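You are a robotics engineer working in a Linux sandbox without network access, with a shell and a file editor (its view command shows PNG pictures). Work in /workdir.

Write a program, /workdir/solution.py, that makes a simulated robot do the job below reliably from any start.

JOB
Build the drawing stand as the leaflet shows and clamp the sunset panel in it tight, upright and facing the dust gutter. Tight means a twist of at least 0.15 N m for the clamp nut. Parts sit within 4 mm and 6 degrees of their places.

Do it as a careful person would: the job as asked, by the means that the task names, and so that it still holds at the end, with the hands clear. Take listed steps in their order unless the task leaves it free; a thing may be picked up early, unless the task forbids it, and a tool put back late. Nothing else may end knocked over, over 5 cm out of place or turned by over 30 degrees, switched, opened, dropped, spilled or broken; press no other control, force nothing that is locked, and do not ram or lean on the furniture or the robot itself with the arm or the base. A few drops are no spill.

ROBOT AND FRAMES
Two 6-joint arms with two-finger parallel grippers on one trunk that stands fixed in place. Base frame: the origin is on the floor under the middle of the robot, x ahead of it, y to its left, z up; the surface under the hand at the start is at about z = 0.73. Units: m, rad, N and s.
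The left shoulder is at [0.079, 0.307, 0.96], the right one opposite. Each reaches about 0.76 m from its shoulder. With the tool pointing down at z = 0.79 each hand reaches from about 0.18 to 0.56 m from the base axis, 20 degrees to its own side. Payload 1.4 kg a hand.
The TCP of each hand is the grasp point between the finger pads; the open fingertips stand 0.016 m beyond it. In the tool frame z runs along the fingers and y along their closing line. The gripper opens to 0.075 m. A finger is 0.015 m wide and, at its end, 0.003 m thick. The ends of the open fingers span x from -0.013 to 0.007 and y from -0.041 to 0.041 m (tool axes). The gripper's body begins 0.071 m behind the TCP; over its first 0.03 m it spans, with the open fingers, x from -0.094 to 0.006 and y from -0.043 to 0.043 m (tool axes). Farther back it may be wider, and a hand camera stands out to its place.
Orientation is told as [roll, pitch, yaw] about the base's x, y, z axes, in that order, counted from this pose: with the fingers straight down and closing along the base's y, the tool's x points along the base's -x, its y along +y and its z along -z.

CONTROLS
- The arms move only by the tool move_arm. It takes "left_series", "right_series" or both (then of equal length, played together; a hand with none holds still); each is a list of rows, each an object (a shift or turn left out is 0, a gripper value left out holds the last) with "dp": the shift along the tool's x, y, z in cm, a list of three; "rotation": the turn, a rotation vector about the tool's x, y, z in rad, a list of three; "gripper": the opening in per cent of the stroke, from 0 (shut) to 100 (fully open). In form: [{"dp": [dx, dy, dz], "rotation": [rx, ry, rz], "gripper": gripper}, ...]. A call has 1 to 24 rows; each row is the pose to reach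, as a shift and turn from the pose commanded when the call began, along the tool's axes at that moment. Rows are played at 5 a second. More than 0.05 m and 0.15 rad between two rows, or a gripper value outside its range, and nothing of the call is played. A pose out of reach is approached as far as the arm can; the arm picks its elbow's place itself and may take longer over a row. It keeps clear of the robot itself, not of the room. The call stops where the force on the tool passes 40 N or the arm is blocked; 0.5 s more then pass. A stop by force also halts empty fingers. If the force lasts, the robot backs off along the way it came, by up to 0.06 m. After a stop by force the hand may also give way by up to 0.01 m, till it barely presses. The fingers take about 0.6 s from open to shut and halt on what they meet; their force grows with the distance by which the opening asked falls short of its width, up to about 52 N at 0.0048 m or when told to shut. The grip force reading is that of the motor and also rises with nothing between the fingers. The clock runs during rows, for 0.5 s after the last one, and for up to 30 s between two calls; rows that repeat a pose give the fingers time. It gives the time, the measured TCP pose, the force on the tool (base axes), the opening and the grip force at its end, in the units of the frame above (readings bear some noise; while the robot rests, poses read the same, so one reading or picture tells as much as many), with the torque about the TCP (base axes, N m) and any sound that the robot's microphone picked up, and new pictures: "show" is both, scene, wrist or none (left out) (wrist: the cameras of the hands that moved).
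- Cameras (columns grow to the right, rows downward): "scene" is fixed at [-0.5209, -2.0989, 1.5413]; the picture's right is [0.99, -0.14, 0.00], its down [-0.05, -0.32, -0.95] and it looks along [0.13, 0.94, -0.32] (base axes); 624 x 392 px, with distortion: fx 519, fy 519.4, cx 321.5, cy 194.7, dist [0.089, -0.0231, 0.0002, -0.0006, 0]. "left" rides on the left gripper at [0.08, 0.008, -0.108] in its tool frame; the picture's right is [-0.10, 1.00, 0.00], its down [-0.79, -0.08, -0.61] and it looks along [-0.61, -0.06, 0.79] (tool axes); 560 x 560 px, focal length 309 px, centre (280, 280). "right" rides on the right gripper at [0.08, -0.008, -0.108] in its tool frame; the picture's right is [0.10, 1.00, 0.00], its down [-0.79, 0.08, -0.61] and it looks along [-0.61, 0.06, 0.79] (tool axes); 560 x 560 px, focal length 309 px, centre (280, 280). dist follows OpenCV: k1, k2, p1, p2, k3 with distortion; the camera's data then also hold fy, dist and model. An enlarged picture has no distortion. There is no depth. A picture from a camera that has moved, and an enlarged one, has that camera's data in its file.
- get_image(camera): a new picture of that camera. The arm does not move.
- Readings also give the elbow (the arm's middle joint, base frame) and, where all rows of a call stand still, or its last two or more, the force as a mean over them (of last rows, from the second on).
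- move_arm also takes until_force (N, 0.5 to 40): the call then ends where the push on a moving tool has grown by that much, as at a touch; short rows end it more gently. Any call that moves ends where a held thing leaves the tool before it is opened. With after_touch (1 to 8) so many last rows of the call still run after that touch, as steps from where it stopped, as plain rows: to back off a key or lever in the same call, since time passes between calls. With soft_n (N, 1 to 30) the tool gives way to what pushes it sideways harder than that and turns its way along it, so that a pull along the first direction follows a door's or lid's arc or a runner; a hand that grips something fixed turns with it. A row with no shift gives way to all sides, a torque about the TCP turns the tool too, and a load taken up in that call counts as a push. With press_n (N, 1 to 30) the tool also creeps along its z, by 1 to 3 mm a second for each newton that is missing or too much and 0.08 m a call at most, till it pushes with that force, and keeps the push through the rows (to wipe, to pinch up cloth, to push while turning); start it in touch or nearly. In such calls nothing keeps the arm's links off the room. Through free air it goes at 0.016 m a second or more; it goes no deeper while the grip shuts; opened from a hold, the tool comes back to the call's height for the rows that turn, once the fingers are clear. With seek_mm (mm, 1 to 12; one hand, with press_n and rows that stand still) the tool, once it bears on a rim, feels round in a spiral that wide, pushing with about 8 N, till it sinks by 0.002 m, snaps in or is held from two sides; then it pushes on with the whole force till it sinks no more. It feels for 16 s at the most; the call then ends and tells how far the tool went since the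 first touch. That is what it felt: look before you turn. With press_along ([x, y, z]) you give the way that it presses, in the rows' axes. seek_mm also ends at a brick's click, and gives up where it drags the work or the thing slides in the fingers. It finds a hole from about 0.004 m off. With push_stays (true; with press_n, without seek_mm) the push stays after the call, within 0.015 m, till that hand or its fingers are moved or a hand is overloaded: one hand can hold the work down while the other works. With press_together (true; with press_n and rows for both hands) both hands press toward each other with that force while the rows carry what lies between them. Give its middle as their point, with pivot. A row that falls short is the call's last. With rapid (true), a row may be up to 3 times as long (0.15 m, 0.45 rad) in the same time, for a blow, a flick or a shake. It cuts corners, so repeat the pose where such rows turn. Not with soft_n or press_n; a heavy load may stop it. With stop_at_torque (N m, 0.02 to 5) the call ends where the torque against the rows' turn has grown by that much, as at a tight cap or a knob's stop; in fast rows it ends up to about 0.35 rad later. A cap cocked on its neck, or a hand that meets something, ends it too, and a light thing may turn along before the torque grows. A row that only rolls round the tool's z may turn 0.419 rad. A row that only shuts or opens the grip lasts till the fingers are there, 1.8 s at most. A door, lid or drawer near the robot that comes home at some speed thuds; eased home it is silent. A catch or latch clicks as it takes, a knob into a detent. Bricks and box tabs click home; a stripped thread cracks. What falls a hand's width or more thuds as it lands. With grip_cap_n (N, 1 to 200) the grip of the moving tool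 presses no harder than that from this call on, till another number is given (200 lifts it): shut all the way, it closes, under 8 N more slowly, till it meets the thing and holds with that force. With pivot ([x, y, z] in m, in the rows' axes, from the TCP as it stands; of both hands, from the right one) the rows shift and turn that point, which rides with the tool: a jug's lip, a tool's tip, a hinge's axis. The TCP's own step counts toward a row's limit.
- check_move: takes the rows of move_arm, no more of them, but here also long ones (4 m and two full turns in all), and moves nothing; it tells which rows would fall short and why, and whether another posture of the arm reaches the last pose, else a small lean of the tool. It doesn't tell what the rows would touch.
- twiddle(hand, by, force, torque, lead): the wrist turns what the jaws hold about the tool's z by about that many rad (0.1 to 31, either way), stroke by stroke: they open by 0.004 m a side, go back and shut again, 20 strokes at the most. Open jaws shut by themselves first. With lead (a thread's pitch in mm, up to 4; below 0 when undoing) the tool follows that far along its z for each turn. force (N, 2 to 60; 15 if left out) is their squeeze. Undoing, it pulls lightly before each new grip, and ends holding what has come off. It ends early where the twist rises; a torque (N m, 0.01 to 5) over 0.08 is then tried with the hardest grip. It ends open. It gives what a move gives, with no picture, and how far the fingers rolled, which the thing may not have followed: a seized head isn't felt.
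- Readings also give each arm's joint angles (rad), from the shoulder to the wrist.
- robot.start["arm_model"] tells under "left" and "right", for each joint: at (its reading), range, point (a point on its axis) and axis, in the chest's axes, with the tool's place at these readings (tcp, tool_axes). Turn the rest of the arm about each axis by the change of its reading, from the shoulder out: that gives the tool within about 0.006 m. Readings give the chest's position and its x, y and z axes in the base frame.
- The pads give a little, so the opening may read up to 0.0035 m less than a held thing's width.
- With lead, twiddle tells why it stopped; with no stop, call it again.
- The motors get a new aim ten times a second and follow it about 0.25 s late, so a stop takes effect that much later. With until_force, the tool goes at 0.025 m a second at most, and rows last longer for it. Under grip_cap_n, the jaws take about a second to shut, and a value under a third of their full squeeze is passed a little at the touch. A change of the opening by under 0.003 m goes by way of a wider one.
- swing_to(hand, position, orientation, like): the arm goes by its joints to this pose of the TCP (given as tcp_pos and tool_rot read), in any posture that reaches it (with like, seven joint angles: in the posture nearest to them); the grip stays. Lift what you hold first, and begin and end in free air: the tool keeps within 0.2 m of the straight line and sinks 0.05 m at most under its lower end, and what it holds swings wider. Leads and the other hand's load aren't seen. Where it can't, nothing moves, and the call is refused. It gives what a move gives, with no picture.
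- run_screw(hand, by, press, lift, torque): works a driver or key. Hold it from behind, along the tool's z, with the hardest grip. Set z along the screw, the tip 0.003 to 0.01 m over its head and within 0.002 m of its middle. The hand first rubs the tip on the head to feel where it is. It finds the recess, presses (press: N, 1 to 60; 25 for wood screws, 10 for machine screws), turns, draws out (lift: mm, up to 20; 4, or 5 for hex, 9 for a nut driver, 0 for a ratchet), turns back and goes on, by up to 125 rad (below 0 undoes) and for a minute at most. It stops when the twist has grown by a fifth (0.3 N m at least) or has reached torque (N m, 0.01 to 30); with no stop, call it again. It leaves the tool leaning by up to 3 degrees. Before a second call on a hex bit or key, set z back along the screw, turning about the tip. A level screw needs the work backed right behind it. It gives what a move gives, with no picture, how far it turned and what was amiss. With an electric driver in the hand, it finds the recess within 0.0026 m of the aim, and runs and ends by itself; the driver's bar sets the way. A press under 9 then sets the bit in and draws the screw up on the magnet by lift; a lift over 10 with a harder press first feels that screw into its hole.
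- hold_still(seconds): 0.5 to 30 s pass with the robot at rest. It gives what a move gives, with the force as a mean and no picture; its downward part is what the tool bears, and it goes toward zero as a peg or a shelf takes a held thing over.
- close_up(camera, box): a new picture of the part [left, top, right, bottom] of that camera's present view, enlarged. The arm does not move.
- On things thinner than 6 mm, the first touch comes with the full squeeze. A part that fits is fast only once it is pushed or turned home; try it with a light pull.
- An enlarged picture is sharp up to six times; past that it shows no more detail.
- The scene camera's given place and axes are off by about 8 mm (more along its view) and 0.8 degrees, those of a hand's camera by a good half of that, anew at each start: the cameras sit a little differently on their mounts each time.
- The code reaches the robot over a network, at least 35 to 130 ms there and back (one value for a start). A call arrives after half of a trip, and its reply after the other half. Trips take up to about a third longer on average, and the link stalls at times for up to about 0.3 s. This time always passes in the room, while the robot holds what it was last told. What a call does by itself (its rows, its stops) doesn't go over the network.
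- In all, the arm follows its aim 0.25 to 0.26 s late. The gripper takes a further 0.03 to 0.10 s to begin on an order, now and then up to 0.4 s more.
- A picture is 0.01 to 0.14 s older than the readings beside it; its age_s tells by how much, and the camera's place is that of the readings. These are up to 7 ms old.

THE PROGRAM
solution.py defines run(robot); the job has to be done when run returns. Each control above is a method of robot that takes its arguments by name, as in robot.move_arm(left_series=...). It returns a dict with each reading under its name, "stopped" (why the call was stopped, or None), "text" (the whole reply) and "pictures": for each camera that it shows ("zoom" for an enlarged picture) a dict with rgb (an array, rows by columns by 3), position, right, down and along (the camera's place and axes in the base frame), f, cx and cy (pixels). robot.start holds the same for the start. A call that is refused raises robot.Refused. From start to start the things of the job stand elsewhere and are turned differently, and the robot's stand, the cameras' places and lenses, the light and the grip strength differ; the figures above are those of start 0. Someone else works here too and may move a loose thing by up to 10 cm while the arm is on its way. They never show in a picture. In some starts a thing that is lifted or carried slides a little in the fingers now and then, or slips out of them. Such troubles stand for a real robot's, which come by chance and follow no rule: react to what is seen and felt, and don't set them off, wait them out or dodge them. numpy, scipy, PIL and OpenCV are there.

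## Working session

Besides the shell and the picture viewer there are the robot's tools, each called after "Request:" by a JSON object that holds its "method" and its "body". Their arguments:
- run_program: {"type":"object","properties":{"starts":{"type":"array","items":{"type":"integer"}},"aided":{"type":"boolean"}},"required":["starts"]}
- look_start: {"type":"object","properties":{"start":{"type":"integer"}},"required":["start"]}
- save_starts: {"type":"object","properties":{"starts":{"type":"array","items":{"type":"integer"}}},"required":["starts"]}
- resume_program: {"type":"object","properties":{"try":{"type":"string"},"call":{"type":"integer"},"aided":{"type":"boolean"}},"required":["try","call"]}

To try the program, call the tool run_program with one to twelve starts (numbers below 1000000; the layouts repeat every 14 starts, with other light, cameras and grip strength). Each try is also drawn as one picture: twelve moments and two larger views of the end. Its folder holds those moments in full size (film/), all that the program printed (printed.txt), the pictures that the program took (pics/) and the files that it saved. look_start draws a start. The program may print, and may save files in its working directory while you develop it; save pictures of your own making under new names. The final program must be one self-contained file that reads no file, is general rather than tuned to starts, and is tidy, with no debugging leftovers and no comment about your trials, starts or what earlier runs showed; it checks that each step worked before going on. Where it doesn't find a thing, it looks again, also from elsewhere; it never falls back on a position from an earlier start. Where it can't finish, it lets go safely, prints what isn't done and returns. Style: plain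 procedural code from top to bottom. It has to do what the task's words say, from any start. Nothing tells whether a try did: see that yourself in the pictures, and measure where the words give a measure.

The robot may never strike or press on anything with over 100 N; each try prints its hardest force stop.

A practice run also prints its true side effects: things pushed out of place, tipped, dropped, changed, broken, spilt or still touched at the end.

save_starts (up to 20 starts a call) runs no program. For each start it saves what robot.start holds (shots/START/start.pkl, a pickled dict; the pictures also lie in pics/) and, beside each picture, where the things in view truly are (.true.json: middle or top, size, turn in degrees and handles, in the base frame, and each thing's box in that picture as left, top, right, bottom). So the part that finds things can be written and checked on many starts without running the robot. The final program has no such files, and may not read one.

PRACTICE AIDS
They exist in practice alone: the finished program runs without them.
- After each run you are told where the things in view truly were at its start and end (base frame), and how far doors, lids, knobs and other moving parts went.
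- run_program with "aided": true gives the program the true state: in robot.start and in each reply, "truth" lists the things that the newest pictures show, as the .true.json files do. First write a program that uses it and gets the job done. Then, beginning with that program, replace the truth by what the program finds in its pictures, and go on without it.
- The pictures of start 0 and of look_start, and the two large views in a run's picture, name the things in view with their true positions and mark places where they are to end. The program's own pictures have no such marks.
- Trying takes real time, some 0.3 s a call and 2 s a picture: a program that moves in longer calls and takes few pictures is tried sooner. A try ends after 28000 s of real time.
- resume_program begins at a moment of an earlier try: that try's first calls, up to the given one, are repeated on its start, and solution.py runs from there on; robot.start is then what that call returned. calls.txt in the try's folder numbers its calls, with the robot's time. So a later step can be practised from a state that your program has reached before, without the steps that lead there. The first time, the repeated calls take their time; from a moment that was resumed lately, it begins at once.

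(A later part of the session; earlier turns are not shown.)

```bash
cd /workdir; cat src/p3_filter.py; cat dev/harness.py dev/e1.py dev/e7.py dev/common.py dev/ed.py; ls runs | tail -20
```

```text
# ---------------------------------------------------------------- what is known, and how surely
# A hand has 24 states: the place of its root, its joints' zeros, their play, and its camera's mount.
# A thing has 6: its pose, in the frame of what carries it (a hand, another thing, or None for the room).
# The trust in a thing's pose falls below zero when pictures that should show it there do not.

ROOT_DOUBT = [0.002, 0.002, 0.002, 0.005, 0.007, 0.002]
ZERO_DOUBT = [0.012, 0.012, 0.012, 0.055, 0.035, 0.04]
PLAY_DOUBT = np.array([0.0026, 0.0016, 0.0016, 0.003, 0.003, 0.003])
PLAY_RENEWAL = np.array([1.5, 0.2, 0.1, 0.05, 0.05, 0.05])
MOUNT_DOUBT = [0.005, 0.005, 0.005, 0.006, 0.006, 0.006]
FULL_TRUST = 0.5
ROOT_OFFSET = shift(z=0.005) @ turn(Y, -0.006)


def read_pose(reading, name):
    return frame(reading[name + "_tcp_pos"], Rotation.from_euler("xyz", reading[name + "_tool_rot"]).as_matrix()) @ DOWN


def picture_pose(picture):
    axes = np.c_[picture["right"], picture["down"], picture["along"]]
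    return frame(picture["position"], Rotation.from_matrix(axes).as_matrix())


def new_world(robot):
    start, hands, things = robot.start, [], {}
    for name, side in (("left", 1), ("right", -1)):
        shoulder, tool = shift(0.06, 0.3 * side, 0.96), read_pose(start, name)
        mount = inv(tool) @ picture_pose(start["pictures"][name])
        hands.append(SimpleNamespace(
            name=name, side=side, at=24 * len(hands), shoulder=shoulder, root=shoulder @ ROOT_OFFSET,
            zero=np.zeros(6), play=np.zeros(6), given_mount=mount, mount=mount, aim=tool, sees_fingers=False,
            joints=solve_chain(shoulder, tool)[0], width=start[name + "_grip_width"]))
    for name, form in SHAPES.items():
        things[name] = SimpleNamespace(name=name, kind=name.split()[0], shape=form, at=48 + 6 * len(things),
                                       pose=None, carrier=None, trust=0.0, moves=[], fell=False, sits=False, faced=-PI / 2)
    doubt = np.r_[np.tile(np.r_[ROOT_DOUBT, ZERO_DOUBT, PLAY_DOUBT, MOUNT_DOUBT], 2), np.ones(6 * len(things))]
    return SimpleNamespace(robot=robot, reading=start, hands=hands, things=things, cov=np.diag(doubt ** 2),
                           random=np.random.default_rng(0), nut_twist=0.0)


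def known(w):
    return [thing for thing in w.things.values() if is_known(thing)]


def is_known(item):
    return item is None or is_hand(item) or (item.pose is not None and is_known(item.carrier))


def other_hand(w, hand):
    return w.hands[hand is w.hands[0]]


def is_hand(carrier):
    return hasattr(carrier, "joints")


def place_of(item):
    """The pose in the room of a thing, of a hand's tool, or of the room itself (None)."""
    if item is None:
        return np.eye(4)
    return tool_pose(item) if is_hand(item) else place_of(item.carrier) @ item.pose


def sensitivity(w, item):
    """How the states move a thing or a tool, as twists in the room's frame."""
    if item is None:
        return np.zeros((6, len(w.cov)))
    if is_hand(item):
        J = sensitivity(w, None)
        axes = np.array([adjoint(F)[:, 3 + axis] for F, axis in zip(true_chain(item), JOINT_AXES)]).T
        J[:, item.at:item.at + 18] = np.c_[adjoint(item.root), axes @ zero_effects(chain(np.eye(4), item.joints)), axes]
    else:
        J = sensitivity(w, item.carrier)
        J[:, item.at:item.at + 6] = adjoint(place_of(item))
    return J


def as_seen(w, hand, item):
    """The pose of a thing or tool in a hand's camera, and how the states move it there, in its own axes."""
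    T, camera = place_of(item), camera_pose(hand)
    J = sensitivity(w, item) - sensitivity(w, hand)
    J[:, hand.at + 18:hand.at + 24] -= adjoint(camera)
    return inv(camera) @ T, adjoint(inv(T)) @ J


def learn(w, fit):
    """Kalman step: a fit with its information has changed the estimate of G times the states, which had this spread."""
    gain = w.cov @ fit.G.T
    step = gain @ np.linalg.solve(fit.spread, fit.change)
    w.cov = w.cov - gain @ np.linalg.solve(np.eye(6) + fit.information @ fit.spread, fit.information) @ gain.T
    w.cov = (w.cov + w.cov.T) / 2
    for hand in w.hands:
        root, zero, play, mount = step[hand.at:hand.at + 24].reshape(4, 6)
        hand.root, hand.mount = hand.root @ twist(root), hand.mount @ twist(mount)
        hand.zero, hand.play = hand.zero + zero, hand.play + play
    for thing in known(w):
        thing.pose = thing.pose @ twist(step[thing.at:thing.at + 6])


def add_doubt(w, thing, doubt, about=None):
    """The thing may have moved by about this much, in the frame `about` (else the room's axes at its middle)."""
    T = place_of(thing)
    if about is None:
        about = frame(apply(T, thing.shape.bounds.mean(1)[None])[0])
    A = adjoint(inv(T) @ about) * doubt
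    w.cov[thing.at:thing.at + 6, thing.at:thing.at + 6] += A @ A.T


def assume(w, thing, carrier, T, doubt, about=None):
    """Start afresh with a thing: it is at T in the room and moves with the carrier."""
    thing.carrier, thing.pose, thing.trust = carrier, inv(place_of(carrier)) @ T, FULL_TRUST
    w.cov[thing.at:thing.at + 6] = w.cov[:, thing.at:thing.at + 6] = 0
    add_doubt(w, thing, doubt, about)


def note_joints(w, hand, joints):
    """Take in an arm's joint readings; a joint that has moved settles anew within its play."""
    moved = abs(joints - hand.joints).sum()
    keep = np.exp(-moved / 1.5 - PLAY_RENEWAL * min(moved / 0.02, 1))
    play = slice(hand.at + 12, hand.at + 18)
    w.cov[play] *= keep[:, None]
    w.cov[:, play] *= keep
    w.cov[play, play] += np.diag((1 - keep ** 2) * PLAY_DOUBT ** 2)
    hand.joints, hand.play = joints, hand.play * keep


def recall(w, postures):
    """Set the arms, in thought only, to these joint readings."""
    for hand, joints in zip(w.hands, postures):
        note_joints(w, hand, joints)


def snapshot(w):
    return w.cov.copy(), [(item, dict(vars(item))) for item in (*w.hands, *w.things.values())]


def roll_back(w, state):
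    w.cov = state[0].copy()
    for item, values in state[1]:
        vars(item).update(values)



# ======== DEV HARNESS
import pickle,time,os,traceback,sys
from PIL import Image
cv2.setNumThreads(1)
np.set_printoptions(precision=1,suppress=True,linewidth=200)
DEV=SimpleNamespace(n=0,log=None,truth={},t0=time.time(),w=None,cap=3000)
def say(*a):
    if DEV.log is None: DEV.log=open('dev.txt','w')
    print('%d'%DEV.n,*a,file=DEV.log,flush=True)
class Proxy:
    def __init__(s,robot): s.r=robot;s.start=robot.start;s.Refused=robot.Refused
    def __getattr__(s,name):
        def call(**k):
            DEV.n+=1
            if time.time()-DEV.t0>DEV.cap: raise TimeoutError('dev cap')
            r=getattr(s.r,name)(**k)
            for t in r.get('truth') or []: DEV.truth[t['name']]=t
            if name in('move_arm','twiddle','hold_still'):
                hs=[h for h in('left','right') if h+'_series' in k or k.get('hand')==h]
                extra=[l for l in r['text'].split('\n') if not l.startswith(('left_','right_','chest','time_s','left joints','right joints'))]
                say(' mv',*['%s%d p%s F%s M%s w%.1f g%.0f'%(h[0],len(k.get(h+'_series',[])),np.array(r[h+'_tcp_pos'])*1e3,np.array(r[h+'_force']),r[h+'_moment'],r[h+'_grip_width']*1e3,r[h+'_gripper_force']) for h in hs],{a:b for a,b in k.items() if 'series' not in a} or '',r['stopped'] or '',' | '.join(extra)[:300])
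            return r
        return call
def overlay(w,view,z=2):
    im=cv2.resize(view.picture['rgb'],None,fx=z,fy=z,interpolation=cv2.INTER_CUBIC)
    for t in known(w):
        T=as_seen(w,view.hand,t)[0];P,A=visible_edges(view,t.shape,T,sight_blockers(w,view.hand,t))
        for a in project(view,apply(T,P)): cv2.circle(im,tuple((((a+.5)*z-.5)*16).astype(int)),16,(0,0,255) if t.carrier is None else (0,255,0),-1,cv2.LINE_AA,4)
    return im
def dump(w):
    return pickle.dumps({k:v for k,v in vars(w).items() if k not in('robot','reading')})
_follow=follow_things
def follow_things(w,view,*a,**k):
    before=dump(w)
    fits=_follow(w,view,*a,**k)
    say('LOOK',view.hand.name[0],'f%.0f'%view.f,*['%s%s %d,%d/%.0f/%d'%('' if f.good else '!',n.replace(' ',''),100*f.share,100*f.support,f.surprise,f.count) for n,f in fits.items()])
    os.makedirs('ov',exist_ok=True)
    pickle.dump((before,dump(w),view.hand.name,{**{k:v for k,v in view.picture.items() if k!='rgb'},'sum':view.picture['rgb'][::40,::40].sum()}),open('ov/%03d.pkl'%DEV.n,'wb'))
    return fits
def checkpoint(w,tag):
    pickle.dump((dump(w),w.robot.start,DEV.n),open('ck_%s.pkl'%tag.replace(' ',''),'wb'));say('CHECKPOINT',tag,'real %.0fs'%(time.time()-DEV.t0))
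def restore(robot,path):
    d,start,DEV.n=pickle.load(open(path,'rb'));w=SimpleNamespace(**pickle.loads(d));w.reading=robot.start;w.robot=Proxy(robot);w.robot.start=start
    for t in w.things.values():
        t.shape=SHAPES[t.name];vars(t).setdefault('fell',False)
        if not hasattr(t,'moves'): t.moves=[SimpleNamespace(hand=w.hands[n=='right'],grip=g,seat=t.seat) for n,g in t.grips_tried]
    return w
def off(w,t): return untwist(inv(place_of(parent_of(w,t))@seat_of(w,t))@place_of(t))*1e3
def start_no(): return int(__import__('re').search(r'start(\d+)',os.getcwd()).group(1))
_print=print
def print(*a,**k):
    if 'file' not in k:
        say('PRINT',*a)
        if sys.exc_info()[0]: say('   at',' > '.join(f.name for f in traceback.extract_tb(sys.exc_info()[2])))
    _print(*a,**k)
_next=next_move
def next_move(w):
    checkpoint(w,'%d'%DEV.n);say('STEP',[p.name for p in loose_parts(w)][:1],*['%s %.1f'%(t.name,t.trust) for t in w.things.values() if t.trust<.3]);return _next(w)
_find=find
def find(w,t,v,least):
    r=_find(w,t,v,least);say('FIND',t.name,'least %.2f'%least,r and '%.2f'%r,is_known(t) and (place_of(t)[:3,3]*1e3,round(math.degrees(heading(place_of(t))))));return r
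_take=take
def take(w,t,m):
    g=GRIPS[t.kind];say('TAKE',t.name,m.hand.name,untwist(g.tools[m.grip]@DOWN)*1e3,'skew %.2f'%norm(untwist(inv(place_of(t)@g.tools[m.grip])@m.tool)[3:]),'cost %.1f'%m.cost,m.seat is not None or m.goal[:3,3]*1e3)
    r=_take(w,t,m);say('in hand',r and untwist(t.pose@g.tools[m.grip])*1e3);return r
_carry=carry_base
def carry_base(w,c):
    say('CARRY',c.way[0,:3,3]*1e3,c.way[-1,:3,3]*1e3,'cost %.1f'%c.cost);_carry(w,c);say('carried',untwist(inv(c.way[-1])@w.things['base'].pose)*1e3)
_route=free_route
def free_route(w,hand,goal,gap):
    t0=time.time();r=_route(w,hand,goal,gap)
    if r is None or len(r)>3 or held_by(w,hand): say(' route',gap,r is not None and (true_chain(hand,r)[6][:,2,3]*1e3).astype(int),'%.1fs'%(time.time()-t0))
    return r
_enter=enter
def enter(w,t,seat):
    _enter(w,t,seat);say('lowered',seat_miss(w,t,seat).ravel()*1e3)
_laj=look_at_joint
def look_at_joint(w,t):
    _laj(w,t);s=t.moves[-1].seat;say('home' if has_entered(w,t,s) else 'stuck',seat_miss(w,t,s).ravel()*1e3)
_cs=check_seat
def check_seat(w,t):
    try: _cs(w,t)
    finally: say('released',t.sits,seat_miss(w,t,seat_of(w,t)).ravel()*1e3)
_tn=turn_nut
def turn_nut(w,h,f):
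    r=_tn(w,h,f);say('stroke','0 %.2f h %.1f'%(r,nut_height(w)*1e3));return r
def truth(*names):
    b=DEV.truth.get('stand base')
    for n in names:
        t=DEV.truth.get(n)
        if t and b: say('TRUTH',n,(turn(Z,-math.radians(b['yaw']))[:3,:3]@(np.array(t['centre'])-b['centre']))*1e3,'yaw',t['yaw']-b['yaw'],'tilt',t['tilt'],t['foot_top_z'],'base',b['centre'],b['yaw'])
def resume_from(robot,path):
    global new_world
    w=restore(robot,path);new_world=lambda r:w
    return w
real_run=run
def run(robot):
    try: experiment(robot)
    except Exception: say(traceback.format_exc());_print(traceback.format_exc()[-600:])
    say('END real %.0fs cpu %.0f'%(time.time()-DEV.t0,time.process_time()))
def experiment(robot): real_run(Proxy(robot))
DROPS={0:[45,120],10:[20,160],11:[0,70],13:[90,30]}
def show(w,t):
    tt=DEV.truth.get('sunset panel');b=DEV.truth.get('slotted block');say('EST',middle(t)*1e3,'lean %.2f'%lean_of(t,place_of(t)),'x',place_of(t)[:3,0],'z',place_of(t)[:3,2],'trust %.1f'%t.trust,'TRUE',tt and {k:tt[k] for k in('centre','yaw','tilt','foot_top_z')},'block',b and (b['centre'],b['yaw']))
def experiment(robot):
    global bring_over_seat,add_part,drag_panel
    DEV.cap=1700;del JOINTS['gutter'];drops=DROPS[start_no()];S=SimpleNamespace(poses=None);_b,_a,_d=bring_over_seat,add_part,drag_panel
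    def bring_over_seat(w,t,seat):
        h=t.carrier
        if t.kind=='panel': show(w,t)
        if t.kind=='panel' and drops:
            if S.poses is None:
                for gap in(.015,.01,.005,.003):
                    r=free_route(w,h,postures_for(h,above_seat(w,t,seat,JOINTS['panel'].hover,.04)),gap)
                    if r is not None: break
                S.poses=true_chain(h,np.array([h.joints]+evenly(h,r[1:],.01)))[6]@t.pose
            else: loosen(w,t,.6);look_from_afar(w,other_hand(w,h),t);say('REGRIP',untwist(t.pose@GRIPS['panel'].tools[t.moves[-1].grip])*1e3,'droop',droop(t));show(w,t)
            d=drops.pop(0)*MM;q,room=joints_for(h,S.poses@inv(t.pose));ok=room>0
            k=np.flatnonzero(ok&(norm((S.poses-S.poses[0])[:,:2,3],axis=1)>=d))[0];first=np.flatnonzero(ok&(np.arange(len(q))>=k-6))[0]
            travel(w,h,q[first]);rows=list(q[first:k+1][::-3][::-1]);aims=chain(h.shoulder,np.array(rows+[rows[-1]]*2))[6]
            say('DROP',d,S.poses[k][:3,3]*1e3)
            take_reading(w,w.robot.move_arm(**{h.name+'_series':[{'dp':(100*x[:3]).tolist(),'rotation':x[3:].tolist(),'gripper':0 if i<len(rows)-1 else 16} for i,x in enumerate(untwist(inv(h.aim)@aims))]}))
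            h.aim=read_pose(w.reading,h.name);withdraw(w,h,.03);set_grip(w,h,0)
        return _b(w,t,seat)
    def add_part(w,t):
        if t.kind=='clamp': raise KeyError('done')
        if t.kind=='panel': show(w,t)
        return _a(w,t)
    def drag_panel(w,t):
        say('DRAG');_d(w,t);say('PREDICTED');show(w,t)
    real_run(Proxy(robot))
import glob,pickle,sys,time,json,copy
import numpy as np
np.set_printoptions(precision=2,suppress=True,linewidth=170)
for f in sorted(glob.glob('/workdir/src/[pq][0-9]*.py')): exec(compile(open(f).read(),f,'exec'))
from mont import mont
def true_pose(t):
    n=t['name'];c=np.array(t['centre']);yaw=np.radians(t['yaw'])
    if n=='stand post': return frame(c)@turn(Z,yaw)@turn(X,PI/2)
    T=frame(c)@turn(Z,yaw)@shift(z=-t['size'][2]/2)
    if n=='drawing board': T=T@shift(y=-.245);T[2,3]=.73
    return T
NAMES={'stand base':'base','head rail':'rail','grooved ledge':'ledge','dust gutter':'gutter','sunset panel':'panel','panel clamp':'clamp','clamp nut':'nut','slotted block':'block','drawing board':'board'}
def truth_poses(truth):
    out={};k=1
    for t in truth:
        if t['name']=='stand post': out['post %d'%k]=true_pose(t);k+=1
        elif t['name'] in NAMES: out[NAMES[t['name']]]=true_pose(t)
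    P=out['panel'].copy()
    P[2,3]=.739;out.setdefault('block',P@shift(y=-.002));P=P.copy();P[2,3]=.73;out.setdefault('board',P@shift(-.2,.023-.245))
    return out
def old_survey(s):
    return pickle.load(open(glob.glob('/workdir/runs/01[01]_start%d/log.pkl'%s)[0],'rb'))
def overlay(w,view,z=2,things=None,box=None):
    im=cv2.resize(view.picture['rgb'],None,fx=z,fy=z,interpolation=cv2.INTER_CUBIC)
    for t in things or known(w):
        T=as_seen(w,view.hand,t)[0];P,A=visible_edges(view,t.shape,T,sight_blockers(w,view.hand,t))
        for a in project(view,apply(T,P)): cv2.circle(im,tuple((((a+.5)*z-.5)*16).astype(int)),14,(0,0,255),-1,cv2.LINE_AA,4)
    if box is not None: im=im[max(0,box[1]*z):box[3]*z,max(0,box[0]*z):box[2]*z]
    return im
def ck(run,tag):
    d,start,n=pickle.load(open(glob.glob('/workdir/runs/%s*'%run)[0]+'/ck_%s.pkl'%tag,'rb'));w=SimpleNamespace(**pickle.loads(d));w.robot=SimpleNamespace(start=start)
    if run<'042': old(w)
    for t in w.things.values():
        t.shape=SHAPES[t.name];vars(t).setdefault('fell',False)
        if not hasattr(t,'moves'): t.moves=[SimpleNamespace(hand=w.hands[n=='right'],grip=g,seat=t.seat) for n,g in t.grips_tried]
    return w
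def old(w):
    d=np.mean([TRIM@h.zero-(h.root-h.shoulder@ROOT_OFFSET)[:3,3] for h in w.hands],0)*[1,1,0]
    for h in w.hands: h.root=frame(d-TRIM@h.zero)@h.root
    for t in w.things.values(): t.moves=[];t.fell=False
    for t in known(w):
        if t.carrier is None: t.pose=frame(d)@t.pose
def world(s):
    w=pickle.load(open('/workdir/tmp/w%d.pkl'%s,'rb'));old(w)
    for t in w.things.values(): t.shape=SHAPES[t.name]
    w.robot=SimpleNamespace(start={'pictures':{k:dict(f=309,cx=280,cy=280,rgb=np.zeros((560,560,3))) for k in('left','right')}})
    return w
def built(w,upto):
    T=w.things;T['base'].pose=building_site(w)
    for n in JOINTS:
        if n==upto: break
        T[n].carrier=parent_of(w,T[n]);T[n].pose=JOINTS[n].seat
    return w
def sub(path,*pairs):
    path='/workdir/'+(path if '/' in path else __import__('glob').glob('src/'+path+'*',root_dir='/workdir')[0]);s=open(path).read()
    for a,b in zip(pairs[::2],pairs[1::2]):
        assert s.count(a)==1,(s.count(a),a);s=s.replace(a,b)
    open(path,'w').write(s)
def fn(path,name,new):
    import re
    path='/workdir/'+(path if '/' in path else __import__('glob').glob('src/'+path+'*',root_dir='/workdir')[0]);s=open(path).read()
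    m=re.search(r'^def %s\(.*?(?=\n\n\n|\Z)'%name,s,re.S|re.M);assert m,name
    open(path,'w').write(s[:m.start()]+new.strip('\n')+s[m.end()+(0 if new.strip() else 3):])
056_start68
056_start69
056_start70
056_start71
056_start72
056_start73
056_start74
056_start79
057_start75
057_start76
057_start77
057_start78
057_start80
057_start81
057_start82
057_start83
058_start0
058_start10
058_start11
058_start13
```

```bash
cd /workdir; cat src/q1_nut.py; grep -v "^ *look\|^ *fit" runs/058_start13/dev.txt | head -70; ls runs/058_start13 | head -40
```

```text
# ---------------------------------------------------------------- tightening the nut

NUT_HOME = shift(z=0.032)
THREAD_LEAD = 0.001 / (2 * PI)
ROLL = 1.6
TIGHT = 0.33


def nut_height(w):
    return (w.things["nut"].pose - NUT_HOME)[2, 3]


def nut_grips(hand, foot, rolls):
    """Tool poses that pinch the nut from above and follow it down its thread as they roll."""
    outward = math.atan2(*(foot - hand.shoulder[:3, 3])[1::-1])
    return frame(foot) @ shift(z=0.0195 - THREAD_LEAD * (ROLL - rolls)) @ turn(Z, outward + rolls) @ DOWN @ shift(-0.001)


def twist_felt(w, hand):
    """The twist on the nut by the lesser of two signs: how far the wrist's roll lags its aim, and the torque reading."""
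    lag = (aimed_joints(hand) - hand.joints)[5]
    return min(9.7 * (lag - 0.006), w.reading[hand.name + "_moment"][2] + 0.05)


def turn_nut(w, hand, foot):
    """Turn the pinched nut through one stroke, in shorter steps as it comes home. Gives the twist at the end."""
    roll, felt, near = ROLL, 0.0, nut_height(w) < 0.0016
    while roll > -ROLL and felt < TIGHT:
        step = min(0.12 if felt > 0.14 else 0.32 if near else 0.8, roll + ROLL + 0.001)
        rolls = np.linspace(roll, roll - step, 7)[1:]
        stopped = play(w, [(hand, bearing(hand, nut_grips(hand, foot, rolls), np.zeros(3), 1))])
        roll, felt = roll - step, twist_felt(w, hand)
        if stopped:
            break
    if felt > 0.14:
        ease = (aimed_joints(hand) - hand.joints)[5] + 0.06 * felt
        play(w, [(hand, aimed_joints(hand) - np.outer([0.5, 1], ease * np.eye(6)[5]))])
    return felt


def tighten(w):
    """Screw the nut down, stroke by stroke, until it is home and takes about twice the twist that the job asks."""
    nut, rail, rolls = w.things["nut"], w.things["rail"], np.linspace(-ROLL, ROLL, 9)
    hand = max(w.hands, key=lambda hand: reach(hand, nut_grips(hand, place_of(nut)[:3, 3], rolls))[2].min())
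    park(w, other_hand(w, hand))
    travel(w, hand, postures_for(hand, shift(z=0.018) @ nut_grips(hand, place_of(nut)[:3, 3], rolls[-1])), 0.04)
    for _ in range(24):
        add_doubt(w, nut, [0.0001, 0.0001, 0.0005, 0.001, 0.001, 0.001])
        add_doubt(w, w.things["base"], 0.3 * NUDGED)
        look(w, hand, nut, w.things["clamp"])
        if nut.trust < 0:
            note_fall(w, nut)
            raise Failed("the nut is not on its stud")
        foot = place_of(nut)[:3, 3]
        glide(w, hand, nut_grips(hand, foot, rolls[-1]), 0.008, True)
        set_grip(w, hand, 0)
        gripped = abs(hand.width - 0.0255) < 0.003
        felt = turn_nut(w, hand, foot) if gripped else 0.0
        set_grip(w, hand, 0.04)
        if felt >= TIGHT or not gripped:
            break
        nut.pose = shift(z=-np.clip(nut_height(w), 0, 2 * ROLL * THREAD_LEAD)) @ nut.pose
        back = postures_for(hand, nut_grips(hand, foot, rolls))
        go_through(w, hand, back[back[:, 5] < hand.joints[5]], 0.045)
    glide(w, hand, shift(z=0.018) @ tool_pose(hand), 0.01)
    if felt < TIGHT or nut_height(w) > 0.0025:
        raise Failed("the nut does not come home tight")
    w.nut_twist = felt


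0 CHECKPOINT 0 real 0s
0 STEP ['post 1'] base 0.0 post 1 0.0 post 2 0.0 ledge 0.0 gutter 0.0 rail 0.0 panel 0.0 clamp 0.0 nut 0.0 block 0.0 board 0.0
1  mv r7 p[ 275.7 -378.8 1070.4] F[-0.1 -0.2  0.8] M[-0.02, 0.05, -0.05] w74.9 g0   
2  mv l4 p[ 242.2  120.3 1088.4] F[ 1.9 -1.1  1.8] M[0.05, 0.01, 0.01] w74.9 g0   
3 LOOK l f309
4  mv l12 p[426.7 204.5 973.4] F[-1.4 -0.5  0.4] M[0.04, 0.03, 0.04] w74.9 g0   
5 LOOK l f309
6  mv l7 p[427.4  76.6 974.5] F[ 4.5 -0.7  0. ] M[0.05, -0.01, 0.02] w74.9 g0   
7 LOOK l f309
8  mv l10 p[ 412.3   94.2 1098.2] F[-3.4  2.2 -3.4] M[-0.05, 0.01, -0.04] w74.9 g0   
9 LOOK l f309
10  mv l8 p[ 443.1  381.2 1101.7] F[2.2 0.2 1.2] M[0.04, -0.01, 0.02] w74.9 g0   
11 LOOK l f309
12  mv l5 p[ 264.6  363.2 1048.3] F[1.4 0.2 1.7] M[-0.02, 0.03, -0.03] w74.9 g0   
13 LOOK l f309
14  mv l3 p[ 277.9  378.6 1070.2] F[ 1.  -0.5  1.9] M[-0.02, 0.05, -0.01] w74.9 g0   
15  mv r7 p[ 239.9 -118.9 1088.3] F[-1.2 -1.5 -3. ] M[0.03, -0.04, 0.03] w74.9 g0   
16 LOOK r f309
17  mv r12 p[ 427.4 -205.4  974.8] F[-3.1 -0.9 -1.3] M[-0.01, 0.01, -0.07] w74.9 g0   
18 LOOK r f309
19  mv r7 p[426.9 -78.1 975.4] F[3.5 0.8 0.2] M[-0.07, 0.03, -0.01] w74.9 g0   
20 LOOK r f309
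21  mv r10 p[ 411.1  -92.8 1098.2] F[ 0.1 -1.4  0.1] M[0.01, -0.04, 0.05] w74.9 g0   
22 LOOK r f309
23  mv r8 p[ 444.2 -381.  1102.1] F[-1.6  0.5 -2.6] M[-0.02, -0.08, -0.02] w74.9 g0   
24 LOOK r f309
25  mv r5 p[ 262.5 -361.5 1047.5] F[ 1.6 -0.8  1.3] M[-0.03, 0.05, 0.04] w74.9 g0   
26 LOOK r f309
26 FIND base least 0.30 3.26 (array([523.4,  53.1, 739.8]), 3)
26 FIND board least 0.30 2.28 (array([446.4,  57. , 730.2]), -89)
26 FIND ledge least 0.30 2.31 (array([344.4, 259.9, 731.1]), -126)
26 FIND post 1 least 0.30 2.68 (array([ 539.2, -191.8,  746.6]), 1)
26 FIND post 2 least 0.30 2.64 (array([ 482.7, -192.5,  747.2]), -179)
26 FIND rail least 0.30 2.31 (array([ 603.3, -331.5,  736.8]), -81)
26 FIND block least 0.30 1.16 (array([ 670.7, -138.5,  738.8]), -89)
26 FIND panel least 0.30 1.23 (array([ 669.1, -136.8,  747.2]), -89)
26 FIND clamp least 0.30 2.02 (array([672.3, 202.1, 738.6]), 102)
26 FIND gutter least 0.30 1.95 (array([482.2, 338.7, 737.7]), 105)
26 FIND nut least 0.30 1.35 (array([332. , -26. , 732.1]), 174)
26 CHECKPOINT 26 real 173s
26 STEP ['post 1']
26 TAKE nut left [ -0.   -0.   19.    0.   -0.  785.4] skew 0.00 cost 21.6 [320.  90. 730.]
27  mv r3 p[ 276.9 -379.6 1069.8] F[1.2 0.4 2.5] M[0.02, 0.03, -0.01] w74.9 g0   
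28  mv l22 p[330.5 -36.6 802.2] F[-1.1  3.1  0.8] M[-0.01, 0.01, 0.02] w74.9 g0   
29 LOOK l f309 nut 84,81/1/58
30  mv l4 p[328.1 -38.5 772.4] F[ 1.6 -0.3  0.8] M[0.05, -0.01, 0.0] w50.9 g0   
31 LOOK l f309 nut 79,75/1/58
32  mv l11 p[325.9 -40.6 750.7] F[ 1.  -1.   0.4] M[0.04, 0.04, 0.02] w50.9 g0   
33  mv l1 p[325.7 -40.4 750.7] F[0.1 0.5 0.7] M[0.0, -0.01, 0.0] w26.6 g50   
34  mv l6 p[327.3 -38.7 798.6] F[ 0.7 -0.7 -2.3] M[-0.03, -0.02, 0.04] w26.6 g49   
35 LOOK l f309 nut 87,81/6/41
35 in hand [ 0.2 -0.2  1.2 -1.8 89.5 -0. ]
35  route 0.015 [798 785] 0.1s
36  mv l14 p[316.6  77.6 781.6] F[ 1.6 -0.7 -2.2] M[0.01, 0.04, -0.01] w26.6 g50   
37 LOOK l f309 base 78,87/1/109 nut 85,77/1/41
38  mv l7 p[319.2  78.  750.2] F[-1.1  0.3  0.4] M[0.02, 0.03, 0.01] w26.6 g50   
39  mv l1 p[319.   78.  749.9] F[-1.   0.6  0.4] M[0.02, -0.02, 0.01] w38.6 g0   
40  mv l6 p[318.6  80.3 788.1] F[-0.7 -0.1 -1.4] M[0.0, -0.01, 0.05] w38.6 g0   
41 LOOK l f309 base 75,85/1/107 nut 82,72/1/58
41 CHECKPOINT 41 real 221s
41 STEP ['post 1']
41 CARRY [523.9  53.9 739.8] [350.1 -40.  735.2] cost 5.4
42  mv l14 p[ 278.8  378.5 1068.5] F[ 1.   0.2 -1.1] M[-0.01, -0.01, -0.07] w38.6 g0   
43  mv l1 p[ 278.4  378.4 1068.7] F[-0.9  0.5 -2.2] M[0.0, -0.01, -0.03] w74.6 g0   
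44  mv l15 p[602.   61.9 826.4] F[-2.5  0.   1.6] M[0.04, 0.07, 0.05] w74.6 g0   
45  mv l1 p[602.1  60.8 825.1] F[ 1.  -1.1  0.6] M[0.0, -0.01, 0.02] w30.5 g0   
46  mv r16 p[441.6  57.6 827.7] F[-0.2  0.9  0.3] M[-0.08, 0.02, -0.03] w74.9 g0   
47  mv r1 p[441.1  59.3 827.8] F[-0.7 -1.5  0.9] M[0.01, 0.04, 0.0] w30.2 g0   
48 LOOK l f309 panel 95,60/2/66 block 92,86/0/27 post2 87,84/4/124 base 97,96/0/145 post1 93,88/3/75 rail 74,66/2/59 board 93,81/1/29
49 LOOK r f309 base 94,91/2/181 ledge 84,74/1/156 gutter 62,61/4/94 board 75,77/6/49 clamp 77,71/1/90 !nut 50,45/3/65
calls.txt
ck_0.pkl
ck_102.pkl
ck_128.pkl
ck_154.pkl
ck_180.pkl
ck_206.pkl
ck_232.pkl
ck_258.pkl
ck_26.pkl
ck_284.pkl
ck_310.pkl
ck_336.pkl
ck_362.pkl
ck_388.pkl
ck_41.pkl
ck_414.pkl
ck_440.pkl
ck_466.pkl
ck_59.pkl
dev.txt
film
film.png
ov
pics
printed.txt
solution.py
```

```bash
cd /workdir; sed -n 70,112p runs/058_start13/dev.txt | cut -c1-330; grep "PRINT\|  at\|FIND" runs/058_start13/dev.txt | sed -n 12,24p | cut -c1-200
```

```text
49 LOOK r f309 base 94,91/2/181 ledge 84,74/1/156 gutter 62,61/4/94 board 75,77/6/49 clamp 77,71/1/90 !nut 50,45/3/65
50  mv l6 p[602.2  62.  796.1] F[-1.6  0.9  0.9] M[0.02, 0.04, -0.02] w30.5 g0 r6 p[441.   59.  796.4] F[-1.6 -0.5  0.4] M[-0.04, -0.01, 0.0] w30.2 g0   
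51  mv l1 p[603.2  61.6 796.1] F[ 0.4 -0.3  0.8] M[0.08, 0.03, -0.03] w5.5 g50 r1 p[441.1  59.2 796.6] F[1.7 0.7 3. ] M[-0.07, 0.04, 0.01] w5.5 g50   
52  mv l3 p[597.   64.3 800.6] F[ 7.  -2.1 -7.5] M[-0.14, -0.07, 0.02] w5.5 g50 r3 p[435.9  55.7 802.5] F[-0.6  0.9 -7.4] M[0.15, -0.26, 0.08] w5.3 g50   
53  mv l15 p[411.7 -15.  799.4] F[ 3.2 -0.6 -6.9] M[-0.02, 0.04, 0.02] w5.5 g50 r15 p[265.9 -59.5 799.8] F[ 3.5  2.1 -7.8] M[0.01, 0.04, 0.08] w5.5 g50   
54  mv l7 p[410.1 -14.1 793.3] F[-5.9  7.4 15.5] M[0.31, 0.15, -0.07] w5.5 g50 r7 p[262.9 -58.2 786.2] F[ -3.7 -10.7  23.3] M[-0.28, -0.28, -0.09] w5.5 g50   
55  mv l3 p[409.8 -13.8 794. ] F[-3.5  3.4  2.4] M[-0.15, -0.11, -0.06] w5.5 g50 r3 p[262.8 -58.8 786.9] F[-4.9 -5.   9.1] M[-0.05, -0.4, -0.09] w5.5 g50   
56  mv l1 p[411.  -13.7 794.3] F[0.  0.  0.3] M[0.03, -0.01, 0.01] w30.5 g0 r1 p[261.6 -59.1 786.6] F[-2.4 -2.9  6.2] M[-0.02, -0.1, -0.01] w29.3 g0   
57  mv l3 p[418.9 -20.8 836.1] F[-0.5 -0.8 -1.7] M[-0.07, -0.03, 0.01] w30.5 g0 r3 p[268.5 -50.9 825.7] F[-0.4 -0.2 -1.9] M[0.02, -0.05, 0.0] w29.5 g0   
58 LOOK l f309 panel 65,62/2/78 rail 75,78/0/49 post1 77,70/5/96 post2 89,65/0/97 block 93,86/5/32 board 91,87/1/49 base 99,97/13/129
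59 LOOK r f309 base 94,92/3/193 ledge 77,70/1/166 gutter 65,55/5/144 board 89,68/8/73 nut 55,52/5/34
59 carried [ -6.8   2.8   2.1   4.5   8.4 123.1]
59 CHECKPOINT 59 real 278s
59 STEP ['post 1']
59 CARRY [342.7 -39.1 737. ] [ 325. -100.  730.] cost 2.5
60  mv l14 p[ 279.7  379.6 1068.1] F[1.3 0.1 1. ] M[-0.01, -0.05, -0.03] w30.5 g0   
61  mv l1 p[ 279.1  380.5 1068.7] F[ 1.2 -0.4  0.7] M[0.0, -0.01, -0.01] w74.9 g0   
62  mv r17 p[ 278.8 -378.4 1069.7] F[ 1.6  0.1 -1.2] M[0.01, -0.05, 0.01] w29.5 g0   
63  mv r1 p[ 278.3 -378.2 1070.9] F[ 0.3  0.7 -0.9] M[0.02, -0.04, 0.02] w74.6 g0   
64  mv l16 p[259.6 -73.3 819.9] F[ 0.  -0.1  1.5] M[0.04, 0.03, 0.01] w74.9 g0   
65  mv l1 p[259.6 -74.4 820.1] F[0.2 0.6 1.8] M[0.0, 0.02, 0.04] w30.2 g0   
66  mv r16 p[411.3   6.3 819.7] F[-3.1 -3.8 -0.1] M[0.09, 0.07, 0.01] w74.6 g0   
67  mv r1 p[412.    7.1 819. ] F[-2.9 -3.2 -0.4] M[0.0, -0.04, 0.01] w29.8 g0   
68 LOOK l f309 rail 80,68/1/155 post2 90,72/4/106 base 67,42/20/209 board 97,83/1/40 post1 87,53/0/54
69 LOOK r f309 ledge 94,84/2/96 board 97,81/1/43 base 90,89/4/99 post2 86,75/1/51 nut 65,60/0/60 post1 81,71/1/27
70  mv l11 p[227.3 -98.3 796.6] F[-1.7  6.2 12.8] M[0.11, 0.18, -0.07] w30.2 g0 r11 p[373.5 -25.2 779.7] F[-3.3 -1.3  0.1] M[0.0, -0.02, 0.0] w29.8 g0  stopped in row 11 (left hand): the force on the tool passed its limit at 41 N (the readings are from after the stop); the commanded pose is now the measured one stops so far: 1, 
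71  mv l1 p[227.3 -98.3 796.1] F[-2.2  9.6 16.5] M[0.01, 0.23, -0.1] w30.0 g0 r1 p[373.5 -25.1 779.7] F[-1.6 -1.3  0.2] M[0.01, -0.01, 0.02] w29.8 g0   stops so far: 1, the hardest at 41 N
72  mv l1 p[227.3 -98.4 796.5] F[-1.3  8.5 15.4] M[0.02, 0.18, -0.08] w30.0 g0 r1 p[373.6 -25.  779.7] F[-1.4 -1.6  0.1] M[0.01, -0.01, 0.01] w29.8 g0   stops so far: 1, the hardest at 41 N
73  mv l1 p[227.3 -98.4 796.5] F[-0.6  8.7 14.7] M[0.03, 0.2, -0.11] w30.0 g0 r1 p[373.6 -25.  779.7] F[-1.7 -1.   0.2] M[0.0, 0.01, 0.0] w29.8 g0   stops so far: 1, the hardest at 41 N
74  mv l3 p[227.5 -98.2 829.7] F[-0.1  0.3 -1.6] M[-0.02, -0.04, 0.0] w30.2 g0 r3 p[373.6 -25.4 817.2] F[ 0.6  0.8 -1.9] M[0.0, -0.04, -0.01] w29.8 g0   stops so far: 1, the hardest at 41 N
74 PRINT Trouble: the hands lost their hold on the base
74    at attempt > next_move > next_move > place_base > carry_base > carry_base
75  mv r14 p[ 278.7 -378.1 1069.3] F[ 0.4 -0.2  1.9] M[0.04, 0.03, 0.01] w29.8 g0   stops so far: 1, the hardest at 41 N
76  mv r1 p[ 277.6 -377.3 1068. ] F[-1.1  0.1 -0.5] M[0.0, -0.02, 0.0] w74.9 g0   stops so far: 1, the hardest at 41 N
77  mv l10 p[ 250.6  118.3 1074.4] F[-1.8  0.8 -2.1] M[-0.04, -0.01, -0.01] w30.2 g0   stops so far: 1, the hardest at 41 N
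78  mv l1 p[ 250.9  119.3 1074.3] F[ 0.6 -1.2  2.5] M[-0.01, 0.0, -0.01] w74.9 g0   stops so far: 1, the hardest at 41 N
79 LOOK l f309 panel 80,70/2/139 board 96,89/1/164 ledge 97,89/5/203 rail 92,91/1/68 post2 80,49/0/146 post1 78,52/0/114 gutter 90,63/13/133 block 86,62/3/36 clamp 76,64/0/52 base 89,90/9/249 nut 76,71/4/59
80  mv l11 p[448.9 198.4 983.1] F[-2.6  1.1 -1.2] M[0.03, 0.0, 0.02] w74.9 g0   stops so far: 1, the hardest at 41 N
81 LOOK l f309 base 75,84/1/174 panel 94,71/0/54 rail 84,83/3/117 board 94,85/1/137 post2 81,61/0/137 post1 79,57/0/120 ledge 100,96/5/111 clamp 93,87/3/103 nut 80,77/1/63 gutter 75,67/1/33
82  mv l6 p[406.3  61.5 984.3] F[ 3.2 -0.3  1.1] M[0.01, -0.01, 0.0] w74.9 g0   stops so far: 1, the hardest at 41 N
83 LOOK l f309 panel 66,55/2/211 base 96,97/2/187 rail 87,83/2/175 post2 85,72/1/137 post1 90,75/0/136 block 94,90/1/54 board 83,69/1/83
84  mv l10 p[ 410.6   94.4 1103.3] F[-2.6  2.5 -3.9] M[-0.02, -0.03, -0.04] w74.9 g0   stops so far: 1, the hardest at 41 N
85 LOOK l f309 panel 84,58/3/196 !rail 83,66/21/180 !post2 86,60/26/145 !post1 86,60/30/145 board 64,75/7/114 !block 21,12/1/57 !clamp 64,58/25/96 !gutter 80,62/44/62
74 PRINT Trouble: the hands lost their hold on the base
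74    at attempt > next_move > next_move > place_base > carry_base > carry_base
102 PRINT Trouble: the hands cannot bring the base to the building site
102    at attempt > next_move > next_move > place_base > plan_base_move
128 PRINT Trouble: the hands cannot bring the base to the building site
128    at attempt > next_move > next_move > place_base > plan_base_move
154 FIND nut least 0.80 1.01 (array([321.7,  89.8, 730.9]), 40)
154 PRINT Trouble: the hands cannot bring the base to the building site
154    at attempt > next_move > next_move > place_base > plan_base_move
180 FIND nut least 0.80 1.10 (array([321.4,  89.3, 732.1]), -57)
180 PRINT Trouble: the hands cannot bring the base to the building site
180    at attempt > next_move > next_move > place_base > plan_base_move
206 FIND nut least 0.70 0.88 (array([322.5,  90.8, 731. ]), -78)
```

```bash
cd /workdir; grep -n "PRINT\|  at\|FIND\|TAKE\|EST\|DROP\|REGRIP\|in hand" runs/058_start11/dev.txt | sed -n 12,70p | cut -c1-260
```

```text
64:44 TAKE post 1 right [    0.      8.4   -71.1 -1702.1  1702.1   793.7] skew 0.00 cost 1.1 True
76:55 in hand [ -1.1   0.3   2.    5.3 -10.6  -1. ]
112:82 TAKE post 2 left [    0.      7.8   -52.8 -1760.  -1760.   -729. ] skew 0.00 cost 0.7 True
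122:91 in hand [ 2.5  0.2  0.5  4.8  5.1 -2.1]
205:161 TAKE ledge left [-0.  0. 22.  0. -0.  0.] skew 0.00 cost 5.7 [460.  45. 739.]
217:171 in hand [ 1.3  0.2  1.  -3.1  8.6  1. ]
227:177 TAKE ledge right [  31.    -0.    21.9  273.8   -0.  3129.6] skew 0.00 cost 4.0 True
238:187 in hand [-0.5  0.1 -2.4  2.2 -2.7 13.4]
270:210 TAKE rail right [  -1.6    0.    19.8 -410.1    0.  3114.7] skew 0.00 cost 0.4 True
282:221 in hand [-1.2 -0.1 -0.3  5.3  3.3 -1.3]
311:241 EST [ 608.6 -225.2  828.8] lean 0.03 x [-0. -1.  0.] z [0. 0. 1.] trust 0.5 TRUE {'centre': [0.609, -0.225, 0.829], 'yaw': -90.0, 'tilt': 2, 'foot_top_z': [0.747, 0.91]} block ([0.607, -0.225, 0.753], -90.0)
312:241 TAKE panel left [  -90.6     0.     72.8     0.  -1309.      0. ] skew 0.25 cost 1.4 True
325:252 in hand [ 0.2  0.1 -0.6  2.2  9.2 -0.3]
326:252 EST [ 598.1 -223.7  853.9] lean 0.06 x [ 0.1 -1.  -0. ] z [ 0.1 -0.   1. ] trust 0.5 TRUE {'centre': [0.599, -0.222, 0.853], 'yaw': -82.0, 'tilt': 3, 'foot_top_z': [0.769, 0.937]} block ([0.596, -0.225, 0.753], -82.0)
328:252 DROP 0.0 [ 593.5 -222.1  772.6]
335:257 PRINT Trouble: the panel slipped out of the fingers
336:257    at attempt > next_move > next_move > add_part > add_part > fit_part > bring_over_seat > bring_over_seat > travel > go_through > play > check_holds
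365:285 FIND block least 0.30 2.08 (array([ 587.4, -225.5,  739. ]), -76)
366:285 FIND panel least 0.30 2.62 (array([ 577.4, -186. ,  747.6]), -77)
367:285 FIND nut least 0.61 0.69 (array([ 508.9, -496.6,  730.1]), 149)
368:285 FIND nut least 0.79 None (array([ 508.9, -496.6,  730.1]), 149)
371:285 EST [ 582.7 -184.8  828.9] lean 0.07 x [ 0.2 -1.  -0. ] z [0.1 0.  1. ] trust 0.5 TRUE {'centre': [0.585, -0.183, 0.829], 'yaw': -76.0, 'tilt': 4, 'foot_top_z': [0.747, 0.91]} block ([0.59, -0.224, 0.753], -76.0)
372:285 TAKE panel left [  -90.6     0.     72.8     0.  -1309.      0. ] skew 0.00 cost 0.7 True
383:296 in hand [ 0.1  0.2 -0.4 22.2  5.9  8.5]
384:296 EST [ 582.  -181.4  851.4] lean 0.09 x [ 0.2 -1.  -0. ] z [ 0.1 -0.   1. ] trust 0.5 TRUE {'centre': [0.584, -0.181, 0.853], 'yaw': -76.0, 'tilt': 5, 'foot_top_z': [0.769, 0.936]} block ([0.586, -0.22, 0.753], -76.0)
388:299 REGRIP [-3.3  0.2  2.3  5.7 -7.7  4.3] droop -0.00770724554298287
389:299 EST [ 584.1 -186.3  854.2] lean 0.08 x [ 0.2 -1.  -0. ] z [0.1 0.  1. ] trust 0.5 TRUE {'centre': [0.584, -0.182, 0.853], 'yaw': -76.0, 'tilt': 5, 'foot_top_z': [0.77, 0.937]} block ([0.586, -0.22, 0.753], -76.0)
392:300 DROP 0.07 [ 518.9 -204.9  912.7]
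396:303 PRINT Trouble: the panel slipped out of the fingers
397:303    at attempt > next_move > next_move > add_part > add_part > fit_part > bring_over_seat > withdraw > go_through > play > check_holds
426:331 FIND block least 0.30 0.35 (array([ 584.3, -220.4,  739. ]), -76)
427:331 FIND panel least 0.30 2.22 (array([ 494.5, -180.6,  767.6]), -77)
428:331 FIND nut least 0.77 0.91 (array([ 509.3, -495.9,  729.8]), -46)
429:331 FIND block least 0.45 0.96 (array([ 583.9, -221.6,  739. ]), 104)
432:331 EST [ 573.8 -161.7  766.8] lean 1.58 x [ 0.2 -1.   0. ] z [ 1.   0.2 -0. ] trust 0.5 TRUE {'centre': [0.573, -0.159, 0.77], 'yaw': -76.0, 'tilt': 90, 'foot_top_z': [0.767, 0.773]} block ([0.586, -0.22, 0.753], -76.0)
433:331 TAKE panel left [  -87.9     0.     71.4     0.  -1396.3     0. ] skew 0.40 cost 1.6 True
446:344 in hand [-0.1  0.4  0.7  5.7 -2.1  2.6]
447:344 EST [ 575.1 -168.6  832.7] lean 1.59 x [ 0.2 -0.9 -0.4] z [ 1.   0.2 -0. ] trust 0.5 TRUE {'centre': [0.576, -0.17, 0.831], 'yaw': -77.0, 'tilt': 91, 'foot_top_z': [0.792, 0.87]} block ([0.586, -0.22, 0.753], -76.0)
480:375 PRINT Trouble: a pose is out of the left arm's reach
481:375    at attempt > next_move > next_move > add_part > add_part > fit_part > put_into_seat > enter > enter > bearing > postures_for
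498:390 FIND base least 0.86 None (array([311.7, -97.3, 731.5]), -88)
499:390 FIND gutter least 0.89 0.94 (array([557.5, 250.5, 736.2]), 106)
500:390 FIND nut least 0.83 None (array([ 510.4, -496.4,  728.7]), -46)
501:390 FIND base least 0.86 None (array([311.6, -97.1, 731.5]), -88)
502:390 FIND nut least 0.83 None (array([ 510.4, -496.4,  728.7]), -46)
505:390 EST [324.9 395.6 987.8] lean 0.98 x [ 0.5  0.2 -0.8] z [0.8 0.2 0.6] trust 0.5 TRUE {'centre': [0.327, 0.397, 0.986], 'yaw': 16.0, 'tilt': 57, 'foot_top_z': [0.867, 1.106]} block ([0.586, -0.22, 0.753], -76.0)
506:390 EST [324.9 395.6 987.8] lean 0.98 x [ 0.5  0.2 -0.8] z [0.8 0.2 0.6] trust 0.5 TRUE {'centre': [0.327, 0.397, 0.986], 'yaw': 16.0, 'tilt': 57, 'foot_top_z': [0.867, 1.106]} block ([0.586, -0.22, 0.753], -76.0)
514:396 PRINT Trouble: the panel has swung down in the fingers
515:396    at attempt > next_move > next_move > add_part > add_part > fit_part > bring_over_seat > bring_over_seat
532:411 FIND base least 0.63 None (array([311.6, -97.2, 731.6]), -88)
533:411 FIND gutter least 0.87 None (array([557.3, 249.9, 736.6]), 106)
534:411 FIND nut least 0.83 None (array([ 510.2, -496.4,  729. ]), -46)
535:411 FIND base least 0.63 None (array([311.6, -97.2, 731.6]), -88)
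536:411 FIND gutter least 0.87 None (array([557.3, 249.9, 736.6]), 106)
537:411 FIND nut least 0.83 None (array([ 510.2, -496.4,  729. ]), -46)
540:411 EST [325.1 394.4 989.8] lean 1.06 x [ 0.5  0.1 -0.9] z [0.8 0.2 0.5] trust 0.5 TRUE {'centre': [0.327, 0.395, 0.988], 'yaw': 17.0, 'tilt': 61, 'foot_top_z': [0.87, 1.107]} block ([0.586, -0.22, 0.753], -76.0)
541:411 EST [325.1 394.4 989.8] lean 1.06 x [ 0.5  0.1 -0.9] z [0.8 0.2 0.5] trust 0.5 TRUE {'centre': [0.327, 0.395, 0.988], 'yaw': 17.0, 'tilt': 61, 'foot_top_z': [0.87, 1.107]} block ([0.586, -0.22, 0.753], -76.0)
554:421 PRINT Trouble: the panel has swung down in the fingers
555:421    at attempt > next_move > next_move > add_part > add_part > fit_part > bring_over_seat > bring_over_seat
```

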